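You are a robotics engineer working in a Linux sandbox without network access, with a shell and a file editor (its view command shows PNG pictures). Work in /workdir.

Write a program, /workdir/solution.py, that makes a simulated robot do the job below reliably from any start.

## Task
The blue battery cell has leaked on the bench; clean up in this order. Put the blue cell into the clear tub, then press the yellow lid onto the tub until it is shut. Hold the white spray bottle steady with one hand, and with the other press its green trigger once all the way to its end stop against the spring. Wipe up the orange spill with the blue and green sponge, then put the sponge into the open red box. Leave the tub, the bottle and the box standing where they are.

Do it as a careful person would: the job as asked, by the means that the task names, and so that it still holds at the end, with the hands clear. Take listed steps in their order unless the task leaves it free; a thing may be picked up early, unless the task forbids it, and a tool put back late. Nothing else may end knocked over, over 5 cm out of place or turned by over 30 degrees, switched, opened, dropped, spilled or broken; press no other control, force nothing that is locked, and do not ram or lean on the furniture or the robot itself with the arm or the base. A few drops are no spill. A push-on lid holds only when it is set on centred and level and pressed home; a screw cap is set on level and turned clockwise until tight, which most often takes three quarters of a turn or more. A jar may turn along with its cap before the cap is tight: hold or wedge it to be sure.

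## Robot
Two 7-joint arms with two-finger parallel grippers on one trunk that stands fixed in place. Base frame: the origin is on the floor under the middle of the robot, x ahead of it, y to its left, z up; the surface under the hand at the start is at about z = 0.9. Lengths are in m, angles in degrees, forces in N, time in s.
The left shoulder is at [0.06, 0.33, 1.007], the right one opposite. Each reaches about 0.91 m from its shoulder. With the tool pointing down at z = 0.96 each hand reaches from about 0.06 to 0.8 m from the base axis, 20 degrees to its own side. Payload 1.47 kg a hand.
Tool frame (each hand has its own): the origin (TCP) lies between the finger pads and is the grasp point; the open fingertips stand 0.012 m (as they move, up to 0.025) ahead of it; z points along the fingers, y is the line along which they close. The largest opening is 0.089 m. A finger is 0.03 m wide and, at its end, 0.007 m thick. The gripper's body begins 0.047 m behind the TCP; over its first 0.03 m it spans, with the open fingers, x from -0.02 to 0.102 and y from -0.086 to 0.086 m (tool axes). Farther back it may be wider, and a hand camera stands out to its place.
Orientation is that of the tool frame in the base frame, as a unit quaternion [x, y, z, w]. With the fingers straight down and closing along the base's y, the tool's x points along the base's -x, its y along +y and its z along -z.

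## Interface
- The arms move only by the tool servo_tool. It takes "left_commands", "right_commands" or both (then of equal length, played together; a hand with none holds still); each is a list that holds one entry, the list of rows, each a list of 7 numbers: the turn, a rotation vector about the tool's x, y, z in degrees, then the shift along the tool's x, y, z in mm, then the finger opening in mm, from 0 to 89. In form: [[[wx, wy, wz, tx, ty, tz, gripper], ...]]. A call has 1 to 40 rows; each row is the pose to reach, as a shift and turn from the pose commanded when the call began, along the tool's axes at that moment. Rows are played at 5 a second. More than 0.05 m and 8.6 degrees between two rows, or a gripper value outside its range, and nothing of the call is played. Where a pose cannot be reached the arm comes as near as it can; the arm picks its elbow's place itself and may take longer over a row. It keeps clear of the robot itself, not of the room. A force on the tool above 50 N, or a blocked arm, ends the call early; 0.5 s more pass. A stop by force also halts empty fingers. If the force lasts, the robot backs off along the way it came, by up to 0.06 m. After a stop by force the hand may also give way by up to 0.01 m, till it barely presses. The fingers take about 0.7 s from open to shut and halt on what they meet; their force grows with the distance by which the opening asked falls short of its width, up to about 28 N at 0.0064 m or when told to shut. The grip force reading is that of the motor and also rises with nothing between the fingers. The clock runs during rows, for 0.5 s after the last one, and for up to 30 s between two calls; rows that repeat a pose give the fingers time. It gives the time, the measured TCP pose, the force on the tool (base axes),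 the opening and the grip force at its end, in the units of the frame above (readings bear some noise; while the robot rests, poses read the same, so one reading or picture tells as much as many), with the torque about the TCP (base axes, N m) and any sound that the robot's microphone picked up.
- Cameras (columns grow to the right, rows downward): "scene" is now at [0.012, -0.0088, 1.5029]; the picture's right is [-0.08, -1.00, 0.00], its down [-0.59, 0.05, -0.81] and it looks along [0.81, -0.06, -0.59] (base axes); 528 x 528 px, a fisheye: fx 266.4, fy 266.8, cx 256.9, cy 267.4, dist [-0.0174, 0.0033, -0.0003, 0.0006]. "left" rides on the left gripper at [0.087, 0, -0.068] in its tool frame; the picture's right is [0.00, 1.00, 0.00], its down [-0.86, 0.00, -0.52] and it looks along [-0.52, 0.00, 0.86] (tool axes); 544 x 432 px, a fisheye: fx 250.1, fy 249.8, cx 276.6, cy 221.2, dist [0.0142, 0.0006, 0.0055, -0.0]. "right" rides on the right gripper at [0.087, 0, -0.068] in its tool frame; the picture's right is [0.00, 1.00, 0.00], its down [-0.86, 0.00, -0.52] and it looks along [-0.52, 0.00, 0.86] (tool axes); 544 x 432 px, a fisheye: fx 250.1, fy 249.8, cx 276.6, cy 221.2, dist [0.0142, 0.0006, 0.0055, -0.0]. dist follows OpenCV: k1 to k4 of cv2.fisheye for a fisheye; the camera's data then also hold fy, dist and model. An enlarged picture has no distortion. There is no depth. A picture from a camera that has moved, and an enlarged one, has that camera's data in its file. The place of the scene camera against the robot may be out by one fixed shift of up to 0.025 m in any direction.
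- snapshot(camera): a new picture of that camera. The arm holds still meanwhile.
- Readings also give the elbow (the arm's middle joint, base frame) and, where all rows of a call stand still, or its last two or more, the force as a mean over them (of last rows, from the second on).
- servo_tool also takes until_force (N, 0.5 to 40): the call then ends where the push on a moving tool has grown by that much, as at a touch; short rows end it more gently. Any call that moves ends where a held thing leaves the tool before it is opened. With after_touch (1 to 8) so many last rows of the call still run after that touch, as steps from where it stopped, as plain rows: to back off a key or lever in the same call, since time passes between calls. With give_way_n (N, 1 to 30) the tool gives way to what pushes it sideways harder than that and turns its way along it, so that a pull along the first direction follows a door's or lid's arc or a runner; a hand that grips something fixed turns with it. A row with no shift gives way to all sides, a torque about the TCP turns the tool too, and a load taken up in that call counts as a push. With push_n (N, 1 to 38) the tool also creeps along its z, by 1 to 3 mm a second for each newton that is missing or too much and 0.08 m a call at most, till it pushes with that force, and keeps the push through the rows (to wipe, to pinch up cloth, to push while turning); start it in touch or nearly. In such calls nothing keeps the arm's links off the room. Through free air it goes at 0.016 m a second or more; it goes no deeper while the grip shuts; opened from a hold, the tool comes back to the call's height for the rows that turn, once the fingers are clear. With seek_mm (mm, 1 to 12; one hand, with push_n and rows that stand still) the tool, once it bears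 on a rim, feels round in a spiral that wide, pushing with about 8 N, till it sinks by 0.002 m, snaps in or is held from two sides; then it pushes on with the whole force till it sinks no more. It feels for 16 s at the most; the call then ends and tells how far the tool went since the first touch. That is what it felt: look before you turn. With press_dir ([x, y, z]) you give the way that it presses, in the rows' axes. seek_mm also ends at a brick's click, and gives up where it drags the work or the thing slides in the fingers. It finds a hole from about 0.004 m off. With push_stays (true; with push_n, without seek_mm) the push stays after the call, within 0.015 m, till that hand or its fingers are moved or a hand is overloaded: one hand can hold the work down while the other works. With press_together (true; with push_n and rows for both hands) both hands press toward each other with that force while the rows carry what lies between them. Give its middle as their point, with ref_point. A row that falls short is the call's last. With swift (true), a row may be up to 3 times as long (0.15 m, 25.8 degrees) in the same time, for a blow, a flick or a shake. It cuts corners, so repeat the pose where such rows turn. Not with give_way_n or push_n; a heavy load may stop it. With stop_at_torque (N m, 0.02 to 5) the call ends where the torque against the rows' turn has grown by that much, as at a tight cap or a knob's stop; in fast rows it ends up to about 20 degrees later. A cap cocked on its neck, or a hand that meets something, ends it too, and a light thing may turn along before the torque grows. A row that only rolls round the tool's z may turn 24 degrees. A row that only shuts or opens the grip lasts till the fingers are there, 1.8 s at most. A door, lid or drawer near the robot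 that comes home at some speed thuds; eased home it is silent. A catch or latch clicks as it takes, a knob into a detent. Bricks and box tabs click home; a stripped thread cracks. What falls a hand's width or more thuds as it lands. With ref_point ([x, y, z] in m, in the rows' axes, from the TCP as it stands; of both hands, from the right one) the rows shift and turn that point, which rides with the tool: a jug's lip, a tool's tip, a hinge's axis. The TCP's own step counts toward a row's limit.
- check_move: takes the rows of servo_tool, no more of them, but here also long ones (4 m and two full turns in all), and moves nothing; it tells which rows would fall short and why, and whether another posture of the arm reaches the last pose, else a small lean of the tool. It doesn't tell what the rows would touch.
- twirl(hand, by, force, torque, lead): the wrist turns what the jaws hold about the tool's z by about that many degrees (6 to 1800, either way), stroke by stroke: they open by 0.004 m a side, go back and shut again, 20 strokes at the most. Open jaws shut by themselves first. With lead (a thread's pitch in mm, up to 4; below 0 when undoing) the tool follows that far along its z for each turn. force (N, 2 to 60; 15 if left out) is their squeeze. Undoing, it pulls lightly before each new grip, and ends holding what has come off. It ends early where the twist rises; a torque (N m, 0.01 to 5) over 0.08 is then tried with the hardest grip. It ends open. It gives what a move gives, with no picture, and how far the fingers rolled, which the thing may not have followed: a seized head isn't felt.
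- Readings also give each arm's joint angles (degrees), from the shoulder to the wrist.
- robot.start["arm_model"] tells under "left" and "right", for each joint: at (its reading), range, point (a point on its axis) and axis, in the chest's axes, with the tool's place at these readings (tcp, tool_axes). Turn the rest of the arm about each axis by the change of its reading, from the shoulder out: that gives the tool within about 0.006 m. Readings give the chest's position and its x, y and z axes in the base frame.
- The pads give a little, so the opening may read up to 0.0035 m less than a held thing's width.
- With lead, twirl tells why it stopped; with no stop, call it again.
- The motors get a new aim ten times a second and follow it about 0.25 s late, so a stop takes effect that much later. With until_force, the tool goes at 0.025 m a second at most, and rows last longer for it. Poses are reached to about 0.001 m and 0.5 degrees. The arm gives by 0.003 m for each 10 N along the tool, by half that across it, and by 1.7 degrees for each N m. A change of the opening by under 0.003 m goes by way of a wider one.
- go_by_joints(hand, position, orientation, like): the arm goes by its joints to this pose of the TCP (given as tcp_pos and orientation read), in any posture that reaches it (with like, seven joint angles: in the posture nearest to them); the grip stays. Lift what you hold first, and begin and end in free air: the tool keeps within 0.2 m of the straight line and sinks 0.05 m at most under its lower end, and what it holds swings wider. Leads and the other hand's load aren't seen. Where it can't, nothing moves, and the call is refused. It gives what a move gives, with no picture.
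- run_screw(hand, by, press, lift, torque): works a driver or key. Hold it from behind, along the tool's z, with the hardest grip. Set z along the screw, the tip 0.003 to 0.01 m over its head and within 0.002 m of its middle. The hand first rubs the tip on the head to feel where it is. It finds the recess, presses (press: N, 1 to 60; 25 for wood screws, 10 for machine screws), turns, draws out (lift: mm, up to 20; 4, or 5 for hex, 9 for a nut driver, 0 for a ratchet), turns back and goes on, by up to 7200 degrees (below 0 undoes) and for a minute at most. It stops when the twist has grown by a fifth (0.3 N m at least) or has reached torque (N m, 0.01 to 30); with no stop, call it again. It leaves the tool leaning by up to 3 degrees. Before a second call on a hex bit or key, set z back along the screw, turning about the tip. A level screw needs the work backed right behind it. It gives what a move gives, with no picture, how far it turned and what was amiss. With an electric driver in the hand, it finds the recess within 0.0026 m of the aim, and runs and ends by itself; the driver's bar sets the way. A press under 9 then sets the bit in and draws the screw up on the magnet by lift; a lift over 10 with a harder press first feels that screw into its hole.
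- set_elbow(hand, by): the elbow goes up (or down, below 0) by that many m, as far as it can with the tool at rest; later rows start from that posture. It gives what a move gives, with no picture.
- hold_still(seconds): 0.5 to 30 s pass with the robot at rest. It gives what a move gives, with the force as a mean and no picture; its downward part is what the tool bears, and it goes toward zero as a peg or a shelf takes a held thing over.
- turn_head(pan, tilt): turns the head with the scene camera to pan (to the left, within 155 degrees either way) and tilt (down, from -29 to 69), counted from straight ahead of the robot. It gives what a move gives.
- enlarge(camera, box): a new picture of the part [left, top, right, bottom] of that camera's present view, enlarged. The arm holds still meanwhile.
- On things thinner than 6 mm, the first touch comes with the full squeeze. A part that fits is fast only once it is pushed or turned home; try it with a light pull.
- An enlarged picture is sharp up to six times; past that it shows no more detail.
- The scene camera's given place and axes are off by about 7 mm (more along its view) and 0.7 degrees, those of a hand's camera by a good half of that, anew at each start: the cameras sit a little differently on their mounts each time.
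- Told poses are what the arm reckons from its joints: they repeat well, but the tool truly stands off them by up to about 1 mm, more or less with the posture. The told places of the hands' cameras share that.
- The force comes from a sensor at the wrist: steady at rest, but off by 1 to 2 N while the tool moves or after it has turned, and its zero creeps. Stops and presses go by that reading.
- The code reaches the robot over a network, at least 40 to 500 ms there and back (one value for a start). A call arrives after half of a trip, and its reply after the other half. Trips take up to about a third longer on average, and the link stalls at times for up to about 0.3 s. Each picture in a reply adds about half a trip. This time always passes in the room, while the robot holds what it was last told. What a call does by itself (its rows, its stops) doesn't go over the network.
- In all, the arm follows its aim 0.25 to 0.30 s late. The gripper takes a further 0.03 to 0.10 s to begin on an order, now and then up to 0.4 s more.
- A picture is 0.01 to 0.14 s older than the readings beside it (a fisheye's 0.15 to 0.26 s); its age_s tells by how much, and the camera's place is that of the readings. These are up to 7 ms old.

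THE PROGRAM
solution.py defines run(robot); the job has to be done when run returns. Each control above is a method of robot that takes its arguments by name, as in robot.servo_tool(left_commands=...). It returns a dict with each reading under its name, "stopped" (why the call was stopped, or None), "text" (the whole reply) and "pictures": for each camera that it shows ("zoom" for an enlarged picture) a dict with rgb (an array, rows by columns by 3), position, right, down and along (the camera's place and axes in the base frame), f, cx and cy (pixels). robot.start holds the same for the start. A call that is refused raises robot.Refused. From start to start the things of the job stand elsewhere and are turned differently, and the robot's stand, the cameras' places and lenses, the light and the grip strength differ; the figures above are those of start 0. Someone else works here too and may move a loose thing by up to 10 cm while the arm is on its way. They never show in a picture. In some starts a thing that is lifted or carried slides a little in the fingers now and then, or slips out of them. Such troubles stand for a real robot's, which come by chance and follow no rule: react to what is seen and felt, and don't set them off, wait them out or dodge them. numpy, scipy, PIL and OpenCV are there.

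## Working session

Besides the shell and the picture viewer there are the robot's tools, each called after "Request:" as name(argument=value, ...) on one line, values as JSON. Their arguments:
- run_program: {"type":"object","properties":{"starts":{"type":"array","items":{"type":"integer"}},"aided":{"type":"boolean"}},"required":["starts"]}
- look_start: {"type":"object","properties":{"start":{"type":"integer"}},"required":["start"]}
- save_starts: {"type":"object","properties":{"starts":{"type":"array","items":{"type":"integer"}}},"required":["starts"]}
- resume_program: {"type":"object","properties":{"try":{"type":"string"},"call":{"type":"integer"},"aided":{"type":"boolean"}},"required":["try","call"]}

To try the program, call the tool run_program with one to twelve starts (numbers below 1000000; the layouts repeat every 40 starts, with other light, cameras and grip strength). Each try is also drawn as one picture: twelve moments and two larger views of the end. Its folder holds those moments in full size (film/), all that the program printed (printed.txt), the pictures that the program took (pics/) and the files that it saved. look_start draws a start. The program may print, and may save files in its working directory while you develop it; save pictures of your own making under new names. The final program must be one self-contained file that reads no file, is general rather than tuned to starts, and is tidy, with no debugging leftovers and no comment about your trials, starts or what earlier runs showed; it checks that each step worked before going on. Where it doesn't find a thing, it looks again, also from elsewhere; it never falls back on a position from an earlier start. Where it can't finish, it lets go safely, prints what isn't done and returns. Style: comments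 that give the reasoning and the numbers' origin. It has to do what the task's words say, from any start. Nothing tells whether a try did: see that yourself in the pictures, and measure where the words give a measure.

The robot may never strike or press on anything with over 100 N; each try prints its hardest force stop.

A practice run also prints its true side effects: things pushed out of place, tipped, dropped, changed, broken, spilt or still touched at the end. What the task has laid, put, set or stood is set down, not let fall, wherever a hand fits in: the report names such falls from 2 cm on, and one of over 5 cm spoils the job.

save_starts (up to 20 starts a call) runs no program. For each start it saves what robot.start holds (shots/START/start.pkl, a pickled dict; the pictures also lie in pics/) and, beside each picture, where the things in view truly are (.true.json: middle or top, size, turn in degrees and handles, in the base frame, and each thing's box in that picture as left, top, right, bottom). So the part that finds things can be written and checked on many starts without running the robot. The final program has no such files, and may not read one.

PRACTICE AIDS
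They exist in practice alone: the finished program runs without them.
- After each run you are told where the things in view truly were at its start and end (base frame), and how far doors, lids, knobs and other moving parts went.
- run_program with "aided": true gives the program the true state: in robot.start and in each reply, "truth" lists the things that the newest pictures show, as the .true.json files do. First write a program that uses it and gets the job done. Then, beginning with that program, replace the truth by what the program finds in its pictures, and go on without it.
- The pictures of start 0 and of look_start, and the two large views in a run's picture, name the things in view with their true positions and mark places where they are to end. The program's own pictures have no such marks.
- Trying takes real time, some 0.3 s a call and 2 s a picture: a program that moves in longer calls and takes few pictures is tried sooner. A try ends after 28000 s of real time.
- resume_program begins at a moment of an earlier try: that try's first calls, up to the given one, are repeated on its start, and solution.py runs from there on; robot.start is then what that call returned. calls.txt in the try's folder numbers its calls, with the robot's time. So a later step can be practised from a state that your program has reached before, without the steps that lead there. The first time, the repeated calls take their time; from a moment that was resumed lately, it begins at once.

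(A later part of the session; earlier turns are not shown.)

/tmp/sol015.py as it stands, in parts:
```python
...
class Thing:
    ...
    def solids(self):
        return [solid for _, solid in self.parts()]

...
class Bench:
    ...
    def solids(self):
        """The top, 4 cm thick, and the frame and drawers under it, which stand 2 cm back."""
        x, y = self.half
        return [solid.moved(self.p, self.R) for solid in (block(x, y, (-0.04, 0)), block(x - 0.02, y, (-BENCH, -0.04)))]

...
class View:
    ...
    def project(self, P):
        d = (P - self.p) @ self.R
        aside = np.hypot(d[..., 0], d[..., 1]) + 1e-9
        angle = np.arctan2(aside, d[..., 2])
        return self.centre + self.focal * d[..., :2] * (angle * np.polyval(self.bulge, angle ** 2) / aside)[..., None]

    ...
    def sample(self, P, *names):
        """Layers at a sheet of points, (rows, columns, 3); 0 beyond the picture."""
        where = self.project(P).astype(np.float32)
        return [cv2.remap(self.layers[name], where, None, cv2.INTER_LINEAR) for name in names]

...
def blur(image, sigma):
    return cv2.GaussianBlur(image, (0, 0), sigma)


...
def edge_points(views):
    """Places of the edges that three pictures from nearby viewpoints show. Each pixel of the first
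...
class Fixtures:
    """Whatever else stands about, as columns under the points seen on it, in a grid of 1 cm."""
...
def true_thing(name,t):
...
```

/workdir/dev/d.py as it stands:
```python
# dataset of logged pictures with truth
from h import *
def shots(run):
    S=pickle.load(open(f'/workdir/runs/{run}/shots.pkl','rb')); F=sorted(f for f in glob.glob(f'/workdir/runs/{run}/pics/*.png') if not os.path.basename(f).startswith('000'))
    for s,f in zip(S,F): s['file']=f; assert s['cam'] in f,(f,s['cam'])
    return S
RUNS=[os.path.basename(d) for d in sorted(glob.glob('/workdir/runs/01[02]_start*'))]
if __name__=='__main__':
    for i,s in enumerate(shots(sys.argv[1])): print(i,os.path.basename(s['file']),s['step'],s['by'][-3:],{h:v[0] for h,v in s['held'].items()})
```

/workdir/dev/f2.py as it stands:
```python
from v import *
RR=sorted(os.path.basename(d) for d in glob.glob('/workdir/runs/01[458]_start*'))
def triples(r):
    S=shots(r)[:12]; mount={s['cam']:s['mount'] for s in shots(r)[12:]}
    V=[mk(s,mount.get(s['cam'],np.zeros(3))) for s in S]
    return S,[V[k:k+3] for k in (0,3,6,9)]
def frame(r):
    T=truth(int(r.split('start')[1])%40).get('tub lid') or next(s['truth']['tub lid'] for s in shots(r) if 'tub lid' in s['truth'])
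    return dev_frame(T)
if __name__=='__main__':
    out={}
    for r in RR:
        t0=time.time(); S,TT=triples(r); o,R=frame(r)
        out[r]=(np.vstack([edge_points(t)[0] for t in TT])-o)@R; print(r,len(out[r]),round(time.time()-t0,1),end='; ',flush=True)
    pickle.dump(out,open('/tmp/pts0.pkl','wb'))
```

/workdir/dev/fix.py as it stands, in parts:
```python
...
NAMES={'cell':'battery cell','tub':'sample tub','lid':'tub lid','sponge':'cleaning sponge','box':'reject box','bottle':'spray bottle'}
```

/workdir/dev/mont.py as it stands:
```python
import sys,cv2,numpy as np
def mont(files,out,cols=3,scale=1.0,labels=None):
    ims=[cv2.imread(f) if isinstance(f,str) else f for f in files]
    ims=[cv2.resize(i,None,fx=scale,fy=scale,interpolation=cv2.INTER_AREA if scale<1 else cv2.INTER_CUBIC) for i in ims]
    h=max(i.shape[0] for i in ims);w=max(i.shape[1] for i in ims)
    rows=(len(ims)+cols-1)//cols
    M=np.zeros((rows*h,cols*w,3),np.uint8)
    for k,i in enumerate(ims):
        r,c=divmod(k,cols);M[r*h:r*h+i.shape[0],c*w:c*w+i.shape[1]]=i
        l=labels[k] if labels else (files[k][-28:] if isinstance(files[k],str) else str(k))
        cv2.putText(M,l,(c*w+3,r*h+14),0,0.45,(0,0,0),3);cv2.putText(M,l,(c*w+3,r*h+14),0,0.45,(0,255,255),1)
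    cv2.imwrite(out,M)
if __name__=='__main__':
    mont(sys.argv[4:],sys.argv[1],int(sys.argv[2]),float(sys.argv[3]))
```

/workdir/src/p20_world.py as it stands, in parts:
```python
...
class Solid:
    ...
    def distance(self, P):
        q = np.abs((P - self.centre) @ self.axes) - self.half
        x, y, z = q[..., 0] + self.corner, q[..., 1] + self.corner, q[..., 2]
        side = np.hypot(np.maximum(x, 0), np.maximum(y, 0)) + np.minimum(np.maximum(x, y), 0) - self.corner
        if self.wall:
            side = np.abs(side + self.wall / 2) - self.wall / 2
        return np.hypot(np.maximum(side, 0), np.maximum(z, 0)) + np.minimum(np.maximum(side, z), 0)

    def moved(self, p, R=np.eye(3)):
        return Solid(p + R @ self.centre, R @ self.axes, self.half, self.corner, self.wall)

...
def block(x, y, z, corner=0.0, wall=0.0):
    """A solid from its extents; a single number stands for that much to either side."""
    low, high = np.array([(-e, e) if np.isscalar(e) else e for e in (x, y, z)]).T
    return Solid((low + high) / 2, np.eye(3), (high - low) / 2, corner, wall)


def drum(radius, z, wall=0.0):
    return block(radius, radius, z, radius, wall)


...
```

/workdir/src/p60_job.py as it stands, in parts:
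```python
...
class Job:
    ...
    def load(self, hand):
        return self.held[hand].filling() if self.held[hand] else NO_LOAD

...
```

View /tmp/m.png

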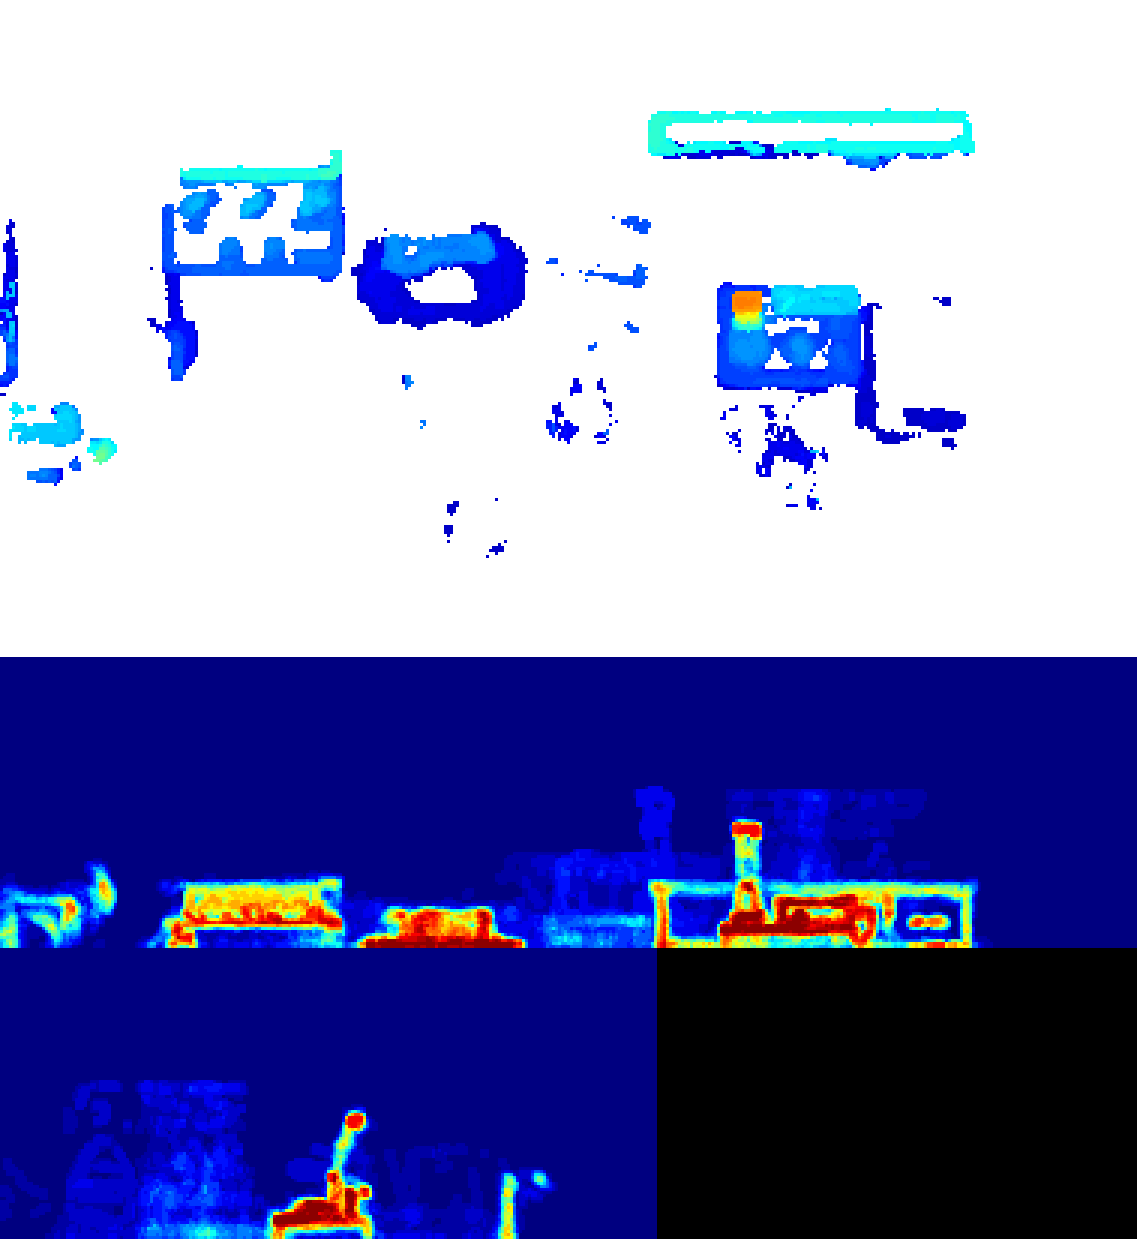

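```bash
cd /workdir/dev; export OMP_NUM_THREADS=1 OPENBLAS_NUM_THREADS=1; cat > f4.py <<'E'
from f2 import *
ims=[]
for r in sys.argv[1:]:
    S,TT=triples(r); o,R=frame(r)
    for t in TT:
        P=edge_points(t)[0]; P=P[P[:,2]>0.912]; im=t[0].rgb[...,::-1].copy()
        im=(im*(0.6+0.4*t[0].layers['free'][...,None])).astype(np.uint8)
        col=cv2.applyColorMap(np.clip((P[:,2]-0.9)/0.3*255,0,255).astype(np.uint8)[None],cv2.COLORMAP_JET)[0]
        px=t[0].project(P).round().astype(int); ok=(px>=0).all(1)&(px<(543,431)).all(1)
        for d in((0,0),(0,1),(1,0),(1,1)): im[px[ok,1]+d[0],px[ok,0]+d[1]]=col[ok]
        cv2.circle(im,tuple(t[0].project(o+R@[0.795,-0.145,1.11]).astype(int).tolist()),16,(255,0,255),1)
        ims.append(im)
mont(ims,'/tmp/m.png',4,0.9)
E
python3 f4.py 018_start0 018_start21 018_start6
```

```text
(no output)
```

View /tmp/m.png

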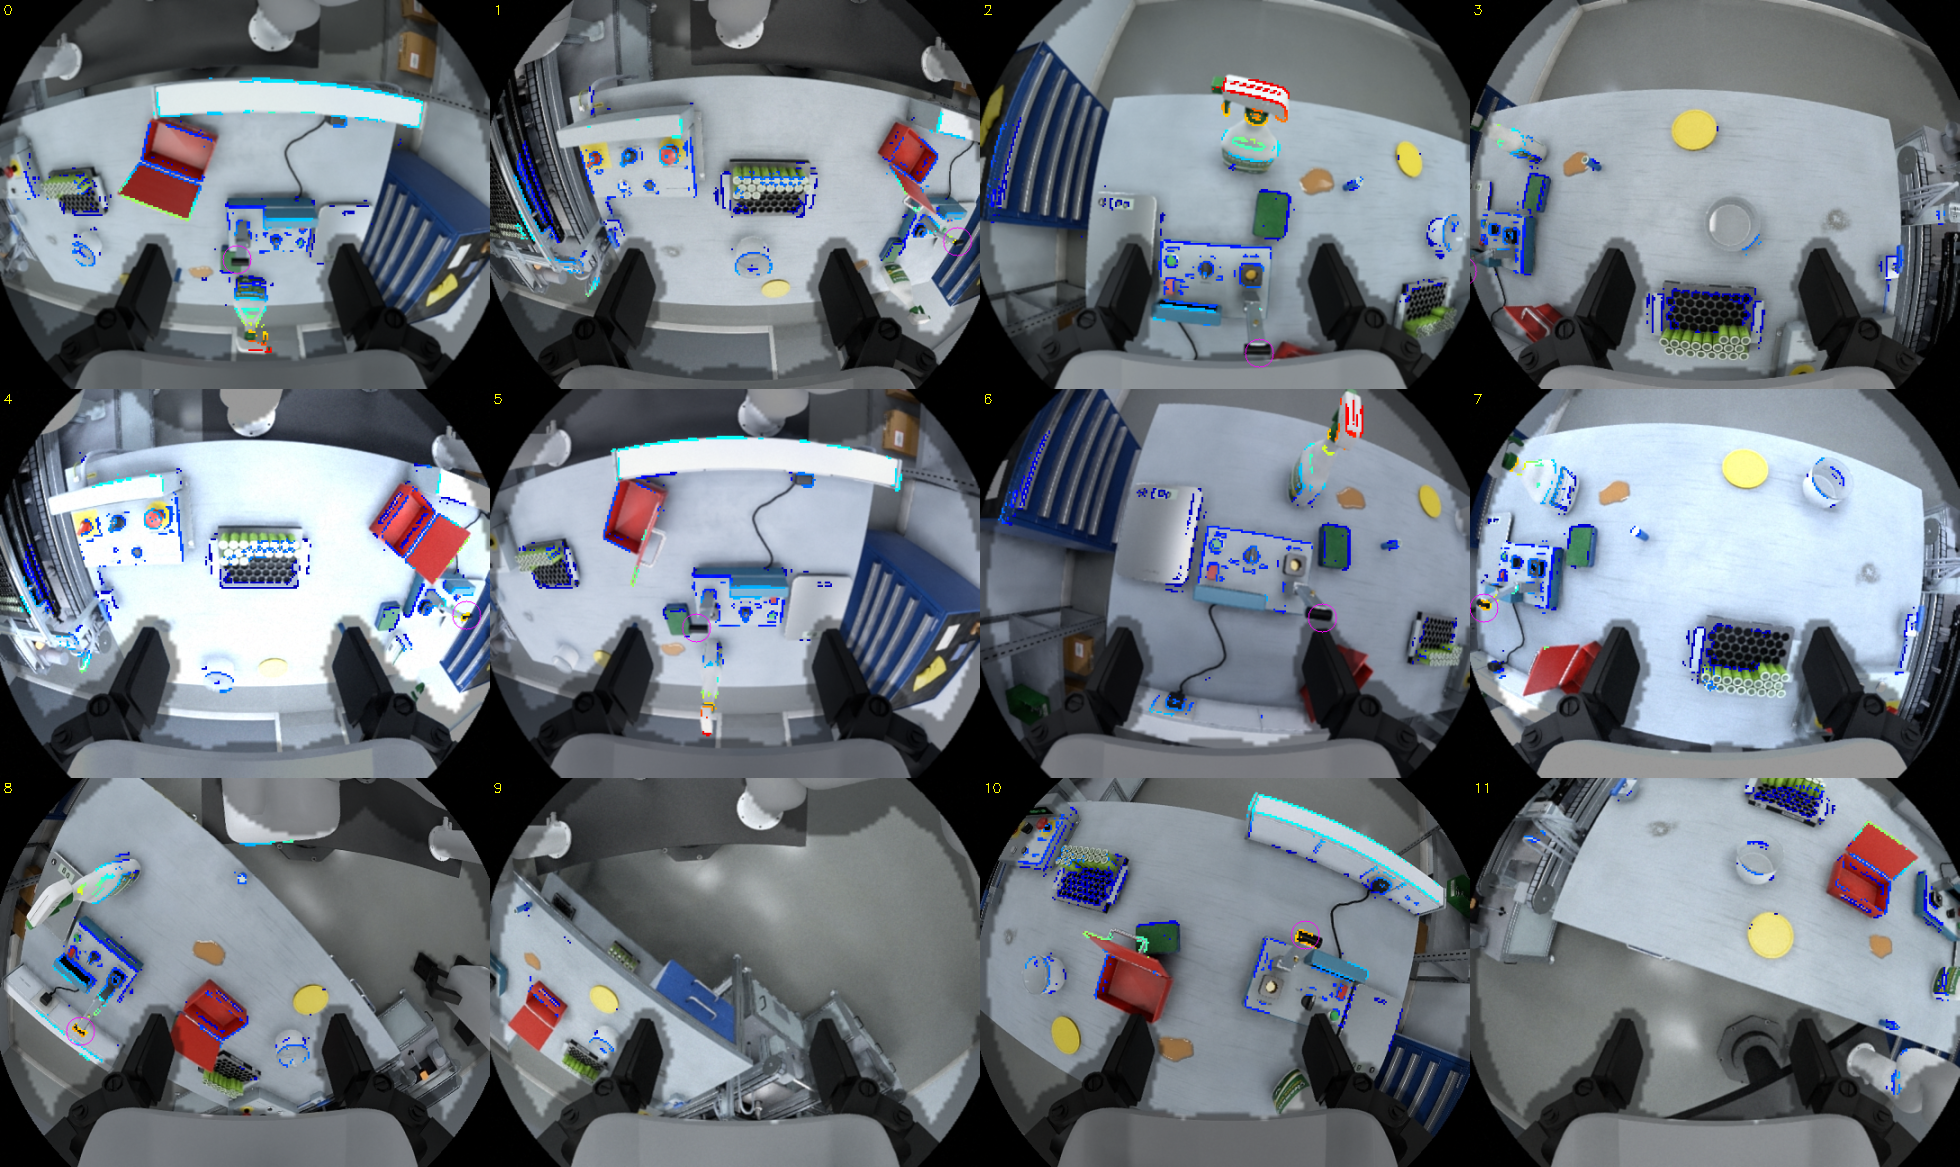

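```bash
cd /workdir; grep -n -B2 "blocked\|leant" runs/018_start21/log.txt | grep -v "Trouble\|raise\|\^\^\|~~" | cut -c1-260; head -c 1500 runs/018_start21/calls.txt; ls runs/018_start21; grep -l "leant\|blocked" runs/01[4-8]*/log.txt; grep -h "leant" runs/01[4-8]*/log.txt | cut -c1-300 | head
```

```text
500-421 servo l 735.9 [0.584, 0.2652, 1.1839] F [2.8, 1.4, 2.0] w 0.0 21.4  
501-422 go_by l 737.7 [0.5831, 0.2625, 1.1839] F [2.1, 1.3, 1.7] w 0.0 21.7 1.0 
502:423 servo l 739.5 [0.6375, 0.2669, 1.165] F [3.1, 1.7, 1.7] w 0.0 22.2  stopped in row 6 (left hand): the arm was blocked (upper arm on something outside); the commanded pose is now the measur the left upper arm leant on something, up to 49 N hardest press
--
527-  File "solution.py", line 535, in move
530-
531:425 servo l 744.5 [0.3538, 0.374, 1.3123] F [1.5, 1.0, 0.8] w 0.0 21.7   the left upper arm leant on something, up to 34 N hardest press of base, trunk or arm so far: 45 N stops so far: 1
--
610-510 servo l 889.8 [0.1598, 0.5001, 1.3203] F [0.8, 0.4, 0.1] w 0.0 21.9   hardest press of base, trunk or arm so far: 45 N stops so far: 1
611-511 servo l 898.3 [0.7474, 0.332, 1.5183] F [4.9, 2.2, 2.4] w 0.0 22.3   hardest press of base, trunk or arm so far: 45 N stops so far: 1
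612:512 go_by l 900.1 [0.7478, 0.3303, 1.5165] F [4.8, 2.1, 2.4] w 0.0 21.9 4.0 stopped (left hand): the arm was blocked (upper arm on something outside); the commanded pose is now the measured one the left upper arm leant on something, up to 13 N hardest pres
613:513 servo r 901.4 [0.7067, 0.1925, 1.1524] F [-0.1, -0.1, -0.1] w 0.0497 0.0   the left upper arm leant on something, up to 5 N hardest press of base, trunk or arm so far: 45 N stops so far: 2
614:514 servo r 903.1 [0.6395, 0.191, 1.17] F [0.0, 0.3, 0.0] w 0.0497 0.0   the left upper arm leant on something, up to 9 N hardest press of base, trunk or arm so far: 45 N stops so far: 2
--
633-  File "solution.py", line 552, in settle
--
709-595 servo l 1060.1 [0.2487, 0.5106, 1.3277] F [1.7, 0.7, 1.6] w 0.0 21.9   hardest press of base, trunk or arm so far: 45 N stops so far: 2
710-596 go_by l 1061.3 [0.2482, 0.5106, 1.3273] F [1.7, 0.5, 1.0] w 0.0 22.4 1.0  hardest press of base, trunk or arm so far: 45 N stops so far: 2
711:597 servo l 1068.9 [0.7679, 0.3116, 1.2] F [3.9, 2.7, 1.3] w 0.0 22.0  stopped in row 35 (left hand): the arm was blocked; the commanded pose is now the measured one the left upper arm leant on something, up to 38 N hardest press of base, trunk or arm so f
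712:598 servo r 1070.2 [0.707, 0.1908, 1.1529] F [0.0, -0.1, 0.1] w 0.0497 0.0   the left upper arm leant on something, up to 35 N hardest press of base, trunk or arm so far: 45 N stops so far: 3
713:599 servo r 1072.6 [0.6396, 0.1884, 1.1697] F [-0.1, 0.2, -0.2] w 0.0497 0.2   the left upper arm leant on something, up to 37 N hardest press of base, trunk or arm so far: 45 N stops so far: 3
--
732-  File "solution.py", line 535, in move
735-
736:601 servo l 1082.6 [0.1606, 0.4996, 1.3196] F [1.0, 0.5, 0.7] w 0.0 21.5   the left upper arm leant on something, up to 29 N hardest press of base, trunk or arm so far: 45 N stops so far: 3
--
810-682 servo l 1229.5 [0.2524, 0.506, 1.3196] F [2.2, 1.0, 1.1] w 0.0 21.6   hardest press of base, trunk or arm so far: 45 N stops so far: 3
811-683 go_by l 1230.7 [0.2519, 0.5061, 1.3191] F [2.0, 0.4, 0.7] w 0.0 21.8 0.0  hardest press of base, trunk or arm so far: 45 N stops so far: 3
812:684 servo l 1238.9 [0.7852, 0.287, 1.122] F [3.8, 2.9, 0.8] w 0.0 22.4  stopped in row 37 (left hand): the arm was blocked; the commanded pose is now the measured one the left upper arm leant on something, up to 28 N hardest press of base, trunk or arm so 
813:685 servo r 1240.0 [0.7064, 0.1899, 1.1524] F [-0.1, 0.0, -0.2] w 0.0497 0.0   the left upper arm leant on something, up to 23 N hardest press of base, trunk or arm so far: 45 N stops so far: 4
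814:686 servo r 1241.8 [0.6392, 0.1851, 1.1699] F [0.0, 0.1, -0.2] w 0.0497 0.1   the left upper arm leant on something, up to 10 N hardest press of base, trunk or arm so far: 45 N stops so far: 4
--
833-  File "solution.py", line 535, in move
1 0.8 s servo_tool
2 1.7 s servo_tool
3 3.2 s servo_tool
4 4.4 s hold_still
5 4.5 s snapshot
6 6.0 s servo_tool
7 7.1 s hold_still
8 7.3 s snapshot
9 8.7 s servo_tool
10 9.8 s hold_still
11 10.0 s snapshot
12 12.1 s servo_tool
13 13.6 s go_by_joints
14 14.9 s servo_tool
15 16.0 s go_by_joints
16 17.1 s hold_still
17 17.3 s snapshot
18 18.7 s servo_tool
19 19.9 s hold_still
20 20.0 s snapshot
21 21.4 s servo_tool
22 22.6 s hold_still
23 22.7 s snapshot
24 33.1 s servo_tool
25 34.3 s hold_still
26 34.4 s snapshot
27 35.8 s servo_tool
28 37.0 s hold_still
29 37.1 s snapshot
30 38.5 s servo_tool
31 39.7 s hold_still
32 39.8 s snapshot
33 45.1 s servo_tool
34 46.4 s go_by_joints
35 50.1 s servo_tool
36 51.3 s go_by_joints
37 52.5 s hold_still
38 52.6 s snapshot
39 54.0 s servo_tool
40 55.2 s hold_still
41 55.3 s snapshot
42 56.9 s servo_tool
43 58.0 s hold_still
44 58.2 s snapshot
45 87.2 s servo_tool
46 88.5 s go_by_joints
47 91.6 s servo_tool
48 92.8 s go_by_joints
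49 94.1 s servo_tool
50 97.9 s servo_tool
51 99.0 s hold_still
52 99.2 s snapshot
53 101.7 s servo_tool
54 106.0 s servo_tool
55 107.2 s go_by_joints
56 108.1 s servo_tool
57 109.2 s hold_still
58 109.4 s snapshot
59 112.0 s servo_tool
60 113.2 s hold_still
61 113.3 s snapshot
62 115.0 s servo_tool
63 116.2 s hold_still
64 116.3 s snapshot
65 117.6 s servo_tool
66 120.2 s servo_tool
67 121.5 s servo_tool
68 122.9 s servo_tool
69 125.3 s servo_tool
70 126.3 s go_by_joints
71 128.2 s servo_tool
72 129.4 s hold_still
73 calls.txt
film
film.png
log.txt
pics
printed.txt
shots.pkl
solution.py
runs/015_start17/log.txt
runs/018_start0/log.txt
runs/018_start21/log.txt
136 go_by l 203.0 [0.5526, -0.2615, 1.0693] F [-0.4, -0.9, 0.2] w 0.0605 0.0 4.0 stopped (left hand): the arm was blocked (forearm on something outside); the commanded pose is now the measured one the left forearm leant on something, up to 20 N stops so far: 1 stopped (left hand): the arm was blocke
358 servo l 588.2 [0.7402, 0.2652, 1.1218] F [1.5, 0.3, 1.0] w 0.0499 0.0   the left wrist leant on something, up to 7 N
362 servo l 595.1 [0.4083, 0.5636, 1.4627] F [0.8, -1.9, 0.2] w 0.0499 0.1   the left wrist leant on something, up to 6 N
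439 servo l 722.6 [0.7417, 0.3808, 1.1368] F [-3.4, 1.5, -1.8] w 0.0499 0.1  stopped in row 13 (left hand): the arm was blocked (hand on something outside); the commanded pose is now the measured o the left wrist leant on something, up to 57 N hardest press of base, trunk or arm so far: 56 N stops s
511 servo l 850.5 [0.7424, 0.2643, 1.1228] F [-3.7, 1.2, -1.7] w 0.0499 0.0   the left wrist leant on something, up to 8 N hardest press of base, trunk or arm so far: 56 N stops so far: 1
512 go_by l 851.7 [0.7415, 0.2632, 1.1192] F [-3.7, 1.3, -2.2] w 0.0499 0.1 0.0  the left wrist leant on something, up to 20 N hardest press of base, trunk or arm so far: 56 N stops so far: 1
515 servo l 853.9 [0.7412, 0.2663, 1.1211] F [-3.7, 0.9, -1.9] w 0.0499 0.0   the left wrist leant on something, up to 12 N hardest press of base, trunk or arm so far: 56 N stops so far: 1
516 servo l 857.2 [0.8125, 0.2778, 1.1226] F [-0.4, 0.0, 0.2] w 0.0499 0.4   the left wrist leant on something, up to 38 N hardest press of base, trunk or arm so far: 56 N stops so far: 1
517 servo l 858.4 [0.8128, 0.2792, 1.122] F [-0.2, 0.7, 0.1] w 0.0 18.7   the left wrist leant on something, up to 29 N hardest press of base, trunk or arm so far: 56 N stops so far: 1
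518 servo l 860.0 [0.8133, 0.2786, 1.122] F [-0.5, 0.1, -0.2] w 0.0499 0.0   the left wrist leant on something, up to 28 N hardest press of base, trunk or arm so far: 56 N stops so far: 1
```

```bash
cd /workdir/dev; python3 - <<'E'
from v import *
S=shots('018_start21')
ims=[]
for i in (3,4,5):
    im=cv2.imread(S[i]['file']); ims.append(cv2.resize(im[0:110,200:420],None,fx=3,fy=3,interpolation=cv2.INTER_CUBIC))
for f in sorted(glob.glob('/workdir/runs/018_start21/film/*.png'))[5:11]: ims.append(cv2.resize(cv2.imread(f),(660,495)))
mont(ims,'/tmp/m.png',3,0.95)
E
```

```text
(no output)
```

View /tmp/m.png

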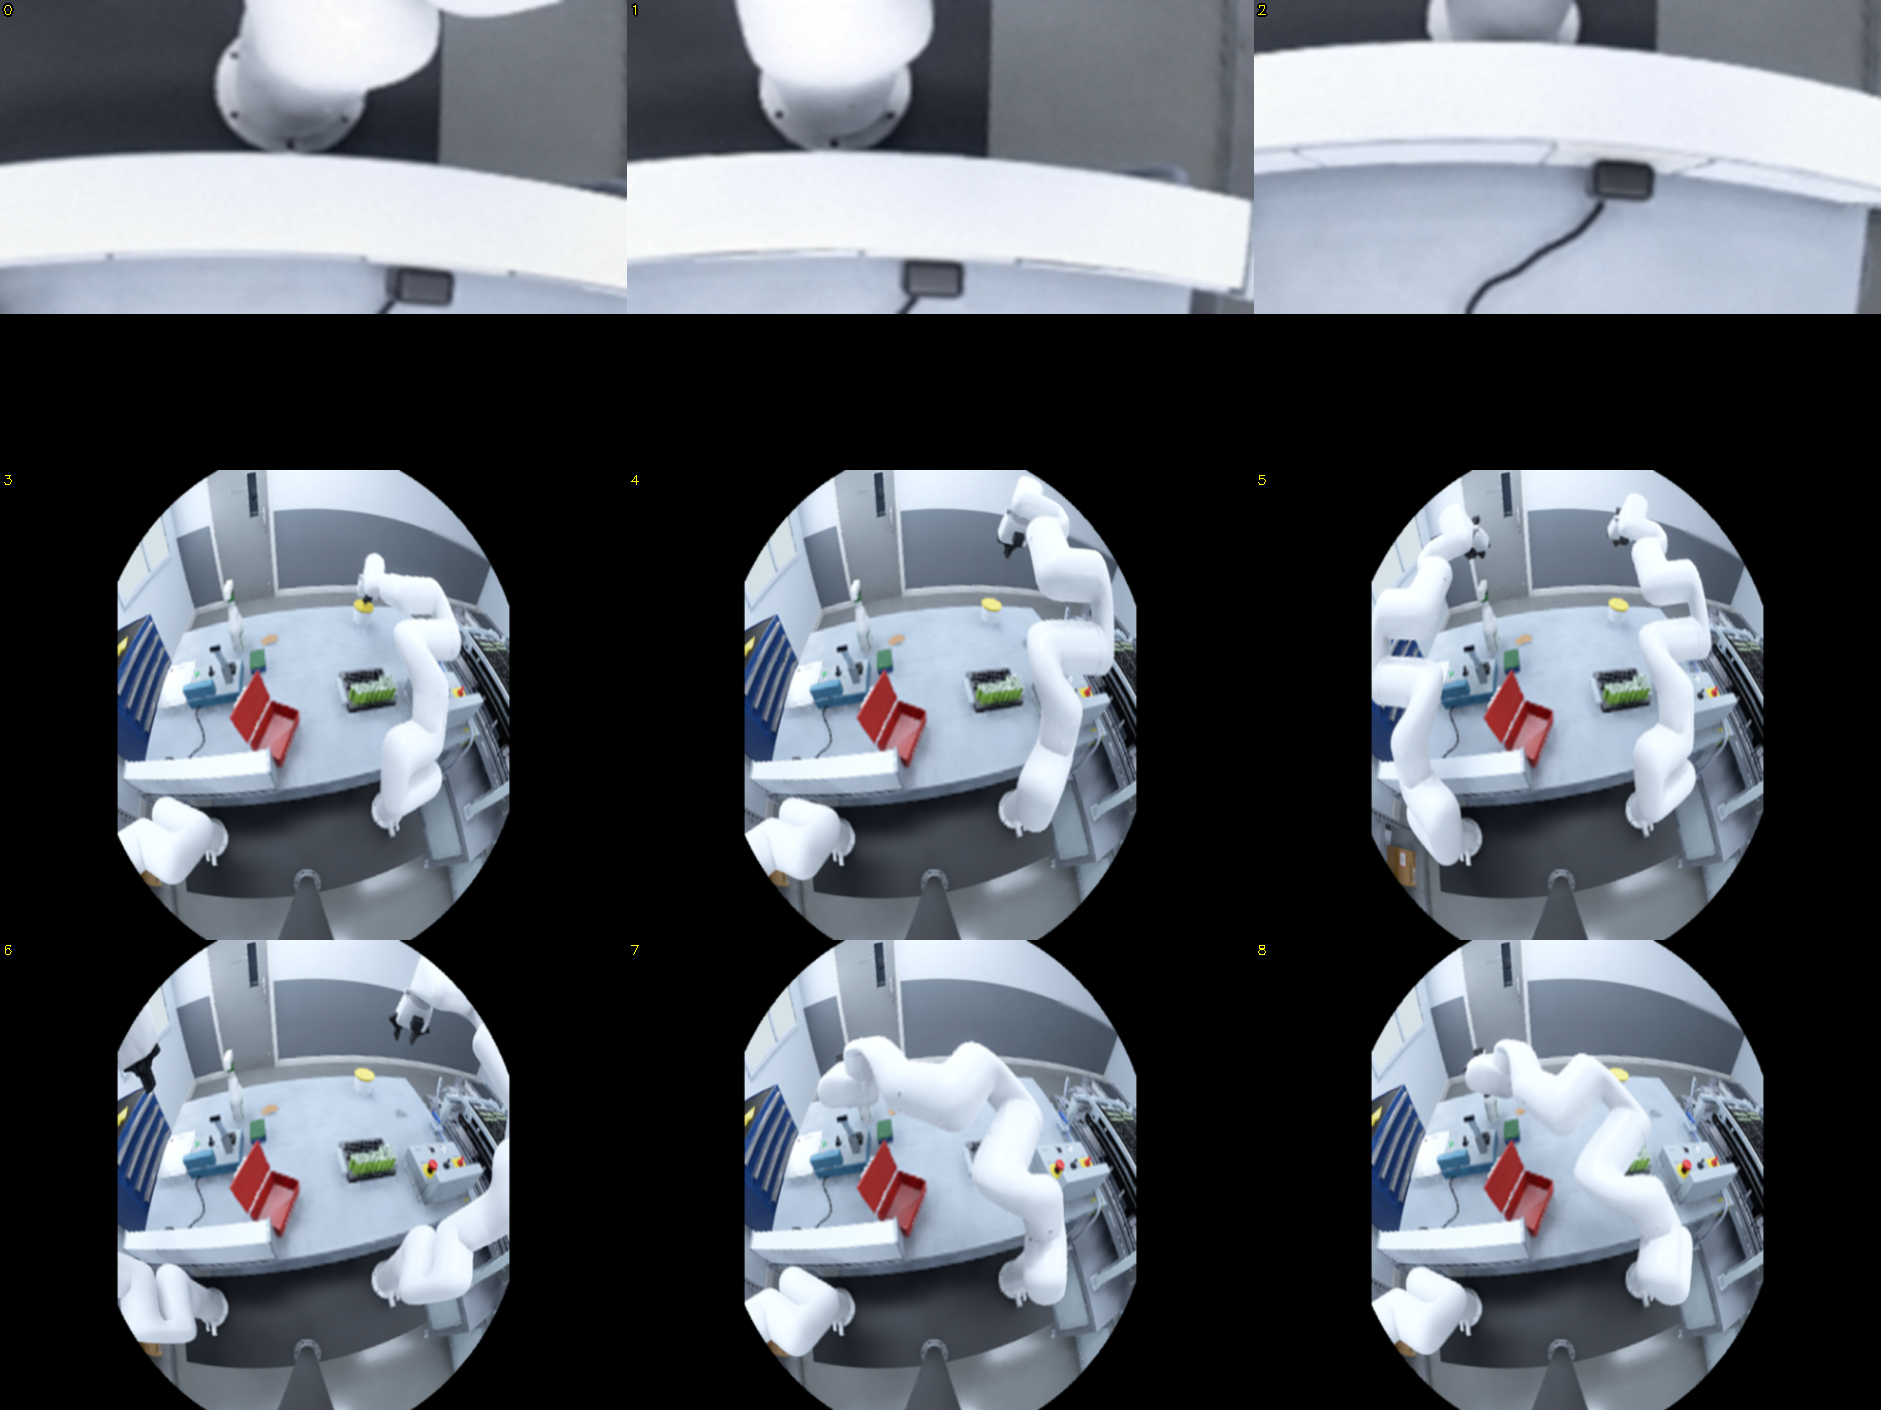

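```bash
cd /workdir/dev; export OMP_NUM_THREADS=1 OPENBLAS_NUM_THREADS=1; python3 - <<'E'
import pickle,numpy as np
np.set_printoptions(precision=3,suppress=True)
P=np.vstack(list(pickle.load(open('/tmp/pts0.pkl','rb')).values()))
def box(x,y,z):
    m=(P[:,0]>x[0])&(P[:,0]<x[1])&(P[:,1]>y[0])&(P[:,1]<y[1])&(P[:,2]>z[0])&(P[:,2]<z[1]); Q=P[m]; print(len(Q)); print(np.percentile(Q,[2,10,50,90,98],axis=0).T)
box((1.0,1.15),(-0.6,0.1),(0.99,1.1))
box((0.75,0.85),(-0.2,-0.1),(1.09,1.16))
box((0.76,0.85),(-0.35,-0.19),(0.985,1.06))
box((0.96,1.1),(0.5,0.85),(0.99,1.1))
box((0.8,0.95),(0.25,0.5),(0.95,1.1))
E
cat > f5.py <<'E'
from f2 import *
KEY={'knob':[[0.795,y,1.115] for y in(-0.16,-0.145,-0.13)],'post':[[0.775,-0.145,1.06]],'screen':[[0.79,y,1.0] for y in(-0.31,-0.26,-0.21)],
     'panelF':[[1.042,y,1.015] for y in np.arange(-0.5,0,0.04)],'panelB':[[1.1,y,1.015] for y in np.arange(-0.5,0,0.04)],'cells':[[0.89,y,0.975] for y in(0.31,0.36,0.41)],'ctl':[[1.005,y,1.015] for y in(0.56,0.65,0.75)]}
TRUE=[block((0.65,0.825),(-0.335,-0.095),(0.9,0.98)),block((0.765,0.825),(-0.335,-0.185),(0.9,1.005)),block((0.73,0.815),(-0.175,-0.115),(0.9,1.125)),block((0.75,0.93),(0.22,0.5),(0.9,0.98)),
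      block((0.83,1.05),(0.52,0.82),(0.9,1.025)),block((1.035,1.11),(-0.52,0.02),(0.9,1.025)),block((0.56,0.8),(-0.53,-0.33),(0.9,0.93)),block((0.6,0.85),(0.75,0.85),(0.9,0.97)),block((0.98,1.05),(-0.4,-0.3),(0.9,0.98))]
def evaluate(r,points,S,build=None):
    o,R=frame(r); T=S[-1]['truth']; things=[true_thing(k,T[v]) for k,v in NAMES.items() if v in T]
    room=np.min([s.distance(points) for t in things for s in t.solids()],0)
    near=np.min([drum(0.07,(-1,0.06)).moved(a.shoulder).distance(points) for a in ARMS.values()],0)
    F=Fixtures(points[(room>0.02)&(near>0.012)])
    cover={k:F.distance(o+np.array(v)@R.T).max() for k,v in KEY.items()}
    filled=F.field<1e-6; ij=np.argwhere(filled.any(-1)); top=np.column_stack([F.LOW[:2]+0.01*(ij+0.5),F.LOW[2]+0.01*(filled.sum(-1)[tuple(ij.T)]-0.5)])
    q=(top-o)@R; on=(q[:,0]>0.15)&(q[:,0]<1.15)&(q[:,1]>-0.55)&(q[:,1]<0.82)
    d=np.min([s.distance(q) for s in TRUE],0); bad=on&(d>0.02)
    return cover,q[bad],F
def report(r,cover,bad): print(f'{r:12s}',*[f'{k} {100*v:2.0f}' for k,v in cover.items()],'| false',len(bad),'high',(bad[:,2]>0.94).sum(),bad[bad[:,2]>0.94][::max(1,(bad[:,2]>0.94).sum()//3)][:3].round(2).tolist(),flush=True)
if __name__=='__main__':
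    P=pickle.load(open(sys.argv[1],'rb'))
    for r in P:
        o,R=frame(r); report(r,*evaluate(r,P[r]@R.T+o,shots(r)[:12])[:2])
E
python3 f5.py /tmp/pts0.pkl
```

```text
5682
[[ 1.039  1.044  1.061  1.103  1.109]
 [-0.519 -0.471 -0.28  -0.008  0.005]
 [ 0.992  0.998  1.01   1.017  1.021]]
1490
[[ 0.779  0.784  0.792  0.801  0.804]
 [-0.169 -0.166 -0.15  -0.134 -0.131]
 [ 1.094  1.102  1.109  1.114  1.121]]
2324
[[ 0.776  0.779  0.787  0.811  0.814]
 [-0.329 -0.322 -0.265 -0.212 -0.201]
 [ 0.985  0.986  0.991  0.996  1.003]]
2243
[[0.994 0.999 1.005 1.022 1.042]
 [0.532 0.545 0.644 0.754 0.782]
 [0.991 0.993 1.007 1.019 1.026]]
2489
[[0.844 0.851 0.87  0.895 0.901]
 [0.281 0.288 0.37  0.435 0.45 ]
 [0.951 0.954 0.966 0.973 0.977]]
014_start1   knob  0 post  0 screen  1 panelF  8 panelB 10 cells  2 ctl  1 | false 15 high 0 []
014_start10  knob  1 post  1 screen  2 panelF  2 panelB  0 cells  2 ctl  1 | false 3 high 0 []
014_start2   knob  1 post  1 screen  2 panelF  4 panelB  7 cells  1 ctl  1 | false 0 high 0 []
014_start3   knob  0 post  0 screen  1 panelF  2 panelB  2 cells  2 ctl  3 | false 2 high 0 []
014_start4   knob  1 post  0 screen  1 panelF  6 panelB  8 cells  2 ctl  1 | false 0 high 0 []
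014_start5   knob  0 post  0 screen  1 panelF  8 panelB 10 cells  3 ctl  0 | false 0 high 0 []
014_start7   knob 10 post  4 screen  1 panelF  9 panelB 12 cells  3 ctl  7 | false 10 high 2 [[1.0, -0.18, 0.94], [1.0, -0.19, 0.94]]
014_start9   knob  1 post  1 screen  2 panelF  6 panelB  3 cells  2 ctl  3 | false 0 high 0 []
015_start1   knob  0 post  0 screen  1 panelF  8 panelB  9 cells  3 ctl  0 | false 5 high 0 []
015_start10  knob  0 post  0 screen  1 panelF  2 panelB  0 cells  3 ctl  0 | false 4 high 0 []
015_start17  knob  0 post  0 screen  1 panelF  3 panelB  1 cells  1 ctl  1 | false 9 high 0 []
015_start25  knob  1 post  0 screen  2 panelF  6 panelB  2 cells  2 ctl  1 | false 1 high 0 []
015_start3   knob  0 post  0 screen  1 panelF  2 panelB  1 cells  2 ctl  4 | false 4 high 0 []
015_start36  knob  0 post  1 screen  2 panelF  7 panelB  9 cells  3 ctl  1 | false 0 high 0 []
015_start4   knob  1 post  1 screen  1 panelF  7 panelB  9 cells  3 ctl  0 | false 0 high 0 []
015_start5   knob  0 post  0 screen  1 panelF  9 panelB 10 cells  3 ctl  0 | false 0 high 0 []
018_start0   knob 12 post  6 screen  1 panelF  4 panelB  6 cells  1 ctl  6 | false 6 high 0 []
018_start10  knob  1 post  0 screen  1 panelF  3 panelB  0 cells  1 ctl  0 | false 0 high 0 []
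018_start20  knob  1 post  1 screen  2 panelF  4 panelB  3 cells  3 ctl  3 | false 0 high 0 []
018_start21  knob  2 post  0 screen  1 panelF  6 panelB  5 cells  2 ctl  7 | false 2 high 0 []
018_start28  knob  1 post  1 screen  2 panelF  5 panelB  1 cells  2 ctl  1 | false 0 high 0 []
018_start29  knob  0 post  0 screen  1 panelF  7 panelB  9 cells  2 ctl  1 | false 0 high 0 []
018_start31  knob  0 post  0 screen  1 panelF 10 panelB 11 cells  3 ctl  1 | false 8 high 1 [[1.01, -0.03, 0.94]]
018_start35  knob  0 post  0 screen  1 panelF  9 panelB 11 cells  2 ctl 17 | false 2 high 0 []
018_start37  knob  1 post  0 screen  1 panelF  6 panelB  8 cells  3 ctl  6 | false 0 high 0 []
018_start6   knob  1 post  1 screen  2 panelF  2 panelB  5 cells  3 ctl 17 | false 12 high 12 [[0.27, -0.13, 0.96], [0.26, -0.11, 1.0], [0.23, -0.09, 1.01]]
018_start7   knob  8 post  2 screen  1 panelF 13 panelB 14 cells  2 ctl  6 | false 0 high 0 []
018_start8   knob  0 post  0 screen  1 panelF 19 panelB 19 cells  3 ctl 20 | false 0 high 0 []
```

```bash
cd /workdir/dev; export OMP_NUM_THREADS=1 OPENBLAS_NUM_THREADS=1; cat > f6.py <<'E'
from f5 import *
def volume(views,sig=1.5,lone=0.1):
    for view in views:
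        view.layers["detail"] = np.tanh(8 * (blur(view.layers["grey"], 0.7) - blur(view.layers["grey"], 3)))
    own = views[0].layers
    rows, columns = own["grey"].shape
    rays = views[0].rays(np.dstack(np.meshgrid(np.arange(0, columns, 2), np.arange(0, rows, 2)))).astype(np.float32)
    step, misses = 0.06, []
    for nearness in np.arange(0.5, 5, step):
        (a, fa), (b, fb) = (view.sample(views[0].p + rays / nearness, "detail", "free") for view in views[1:])
        a,b=(blur(np.abs(x - own["detail"][::2, ::2]), sig) for x in (a,b))
        misses.append([a,b,fa>0.5,fb>0.5])
    return rays,np.array(misses,np.float32)
def points(views,rays,vol,lone=0.1,ratio=0.6,agr=12,sl=0.015,hid=0.55,mix=0):
    own=views[0].layers; step=0.06
    a,b,fa,fb=np.swapaxes(vol,0,1)
    both=(a+b)*(1-mix)+2*mix*np.minimum(a,b)
    misses=np.where(fa*fb>0,both,np.minimum(hid,np.where(fa+fb>0,2*(a*fa+b*fb)+lone,9)))
    best = misses[1:-1].argmin(0) + 1
    before, least, after = (np.take_along_axis(misses, best[None] + k, 0)[0] for k in (-1, 0, 1))
    rival = np.where(np.abs(np.arange(len(misses))[:, None, None] - best) > 2, misses, 9).min(0)
    sure = (least < ratio * rival) & (own["free"][::2, ::2] > 0.5)
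    agree = sum(np.roll(sure, k, (0, 1)) & (np.abs(np.roll(best, k, (0, 1)) - best) < 2) for k in zip(*np.mgrid[-2:3, -2:3].reshape(2, -1)))
    slope = np.hypot(*np.gradient(blur(own["grey"], 1)))
    sure &= (agree > agr) & (slope > np.maximum(sl, 0.6 * cv2.dilate(slope, np.ones((7, 7)))))[::2, ::2]
    nearness = 0.5 + step * (best + (before - after) / (2 * np.maximum(before, after) - 2 * least + 1e-6))
    distance = 1 / nearness[sure, None]
    P = views[0].p + rays[sure] * (distance + 0.015 * distance ** 2)
    return P[distance[:, 0] < 0.9]
VAR=eval(sys.argv[1])
for r in sys.argv[2:]:
    S,TT=triples(r); out=[[] for _ in VAR]
    for t in TT:
        for k in range(3):
            views=t[k:]+t[:k]; rays,vol=volume(views)
            for o,kw in zip(out,VAR): o.append(points(views,rays,vol,**kw))
    for o,kw in zip(out,VAR): report(r[4:]+' '+str(VAR.index(kw)),*evaluate(r,np.vstack(o),S)[:2])
E
V="[dict(lone=9),dict(),dict(ratio=0.7,agr=10),dict(ratio=0.7,agr=10,sl=0.008,mix=0.5)]"
python3 f6.py "$V" 018_start0 018_start21 018_start7 018_start8 > /tmp/a.txt & python3 f6.py "$V" 014_start1 018_start35 018_start31 018_start6; wait; cat /tmp/a.txt
```

```text
start1 0     knob  0 post  0 screen  1 panelF  3 panelB  5 cells  1 ctl  0 | false 48 high 13 [[0.62, 0.28, 0.98], [1.0, -0.07, 1.06], [1.03, -0.31, 1.04]]
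start1 1     knob  0 post  0 screen  1 panelF  3 panelB  4 cells  1 ctl  0 | false 44 high 13 [[0.62, 0.28, 0.98], [1.0, -0.07, 1.06], [1.03, -0.31, 1.04]]
start1 2     knob  0 post  0 screen  1 panelF  3 panelB  4 cells  0 ctl  0 | false 74 high 32 [[0.24, -0.09, 1.12], [0.94, -0.4, 0.96], [1.0, -0.07, 1.06]]
start1 3     knob  0 post  0 screen  1 panelF  2 panelB  4 cells  0 ctl  0 | false 100 high 27 [[0.25, -0.08, 1.12], [0.99, -0.09, 1.06], [1.01, -0.26, 1.02]]
start35 0    knob  0 post  0 screen  1 panelF  8 panelB 10 cells  2 ctl 16 | false 14 high 7 [[0.7, 0.29, 0.94], [0.71, 0.29, 0.94], [0.92, -0.44, 0.96]]
start35 1    knob  0 post  0 screen  1 panelF  7 panelB  8 cells  2 ctl 15 | false 17 high 10 [[0.48, -0.38, 1.12], [0.7, 0.29, 0.94], [0.92, -0.43, 0.96]]
start35 2    knob  0 post  0 screen  1 panelF  6 panelB  8 cells  1 ctl 14 | false 50 high 26 [[0.21, -0.07, 1.14], [0.69, 0.3, 0.96], [0.92, -0.42, 0.96]]
start35 3    knob  0 post  0 screen  1 panelF  6 panelB  8 cells  1 ctl 14 | false 61 high 20 [[0.5, -0.31, 0.96], [0.62, 0.21, 0.94], [0.92, -0.43, 0.96]]
start31 0    knob  0 post  0 screen  1 panelF  8 panelB  9 cells  2 ctl  0 | false 10 high 1 [[1.01, -0.03, 0.94]]
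start31 1    knob  0 post  0 screen  1 panelF  7 panelB  9 cells  2 ctl  0 | false 10 high 1 [[1.01, -0.03, 0.94]]
start31 2    knob  0 post  0 screen  1 panelF  6 panelB  8 cells  0 ctl  0 | false 18 high 1 [[1.01, -0.03, 0.94]]
start31 3    knob  1 post  0 screen  1 panelF  6 panelB  8 cells  0 ctl  0 | false 38 high 9 [[0.63, 0.29, 0.96], [0.67, 0.3, 0.98], [1.0, -0.02, 0.94]]
start6 0     knob  1 post  0 screen  1 panelF  1 panelB  2 cells  2 ctl 16 | false 25 high 24 [[0.21, -0.11, 1.01], [0.28, -0.15, 0.96], [0.26, -0.11, 1.0]]
start6 1     knob  1 post  0 screen  1 panelF  1 panelB  2 cells  2 ctl 16 | false 24 high 23 [[0.21, -0.11, 1.01], [0.28, -0.15, 0.96], [0.27, -0.12, 1.0]]
start6 2     knob  1 post  0 screen  1 panelF  1 panelB  2 cells  1 ctl 15 | false 35 high 33 [[0.2, -0.11, 1.0], [0.29, -0.16, 0.96], [0.27, -0.12, 1.0]]
start6 3     knob  1 post  0 screen  1 panelF  1 panelB  1 cells  1 ctl 15 | false 75 high 57 [[0.25, -0.16, 1.0], [0.28, -0.15, 0.96], [0.25, -0.1, 1.0]]
start0 0     knob  2 post  0 screen  1 panelF  2 panelB  1 cells  1 ctl  4 | false 21 high 2 [[0.64, 0.42, 0.96], [0.62, 0.42, 0.96]]
start0 1     knob  2 post  0 screen  1 panelF  2 panelB  1 cells  1 ctl  4 | false 22 high 2 [[0.64, 0.42, 0.96], [0.62, 0.42, 0.96]]
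start0 2     knob  2 post  0 screen  1 panelF  2 panelB  1 cells  1 ctl  2 | false 41 high 8 [[1.12, 0.43, 1.1], [0.94, 0.02, 0.94], [0.68, -0.32, 1.18]]
start0 3     knob  1 post  0 screen  1 panelF  2 panelB  2 cells  1 ctl  2 | false 60 high 14 [[1.12, 0.42, 1.1], [0.64, 0.42, 0.96], [0.62, -0.16, 0.94]]
start21 0    knob  1 post  0 screen  1 panelF  5 panelB  1 cells  1 ctl  6 | false 5 high 0 []
start21 1    knob  1 post  0 screen  1 panelF  6 panelB  3 cells  1 ctl  6 | false 4 high 0 []
start21 2    knob  1 post  0 screen  1 panelF  5 panelB  1 cells  0 ctl  3 | false 22 high 6 [[0.84, -0.26, 1.32], [0.63, -0.5, 1.04], [0.62, -0.5, 1.04]]
start21 3    knob  1 post  0 screen  1 panelF  5 panelB  1 cells  0 ctl  3 | false 51 high 10 [[0.84, -0.25, 1.32], [0.66, -0.5, 1.04], [0.63, -0.5, 1.04]]
start7 0     knob  8 post  2 screen  1 panelF 10 panelB 12 cells  2 ctl  6 | false 6 high 4 [[0.7, 0.45, 0.96], [0.71, 0.46, 0.96], [0.71, 0.45, 0.96]]
start7 1     knob  1 post  1 screen  1 panelF 10 panelB 12 cells  2 ctl  6 | false 6 high 4 [[0.7, 0.45, 0.96], [0.71, 0.46, 0.96], [0.71, 0.45, 0.96]]
start7 2     knob  1 post  1 screen  1 panelF 10 panelB 12 cells  1 ctl  6 | false 8 high 4 [[0.7, 0.45, 0.96], [0.71, 0.46, 0.96], [0.71, 0.45, 0.96]]
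start7 3     knob  1 post  0 screen  1 panelF 10 panelB 12 cells  1 ctl  6 | false 25 high 7 [[0.71, 0.46, 0.98], [0.71, 0.45, 0.98], [0.25, -0.11, 1.2]]
start8 0     knob  0 post  0 screen  1 panelF 15 panelB 17 cells  2 ctl 19 | false 14 high 0 []
start8 1     knob  0 post  0 screen  1 panelF 15 panelB 17 cells  2 ctl 16 | false 14 high 0 []
start8 2     knob  0 post  0 screen  1 panelF 15 panelB 16 cells  2 ctl 16 | false 47 high 1 [[0.53, 0.12, 1.0]]
start8 3     knob  0 post  0 screen  1 panelF 15 panelB 16 cells  1 ctl 16 | false 65 high 5 [[0.58, 0.15, 0.94], [0.58, 0.16, 0.94], [0.6, 0.15, 0.96]]
```

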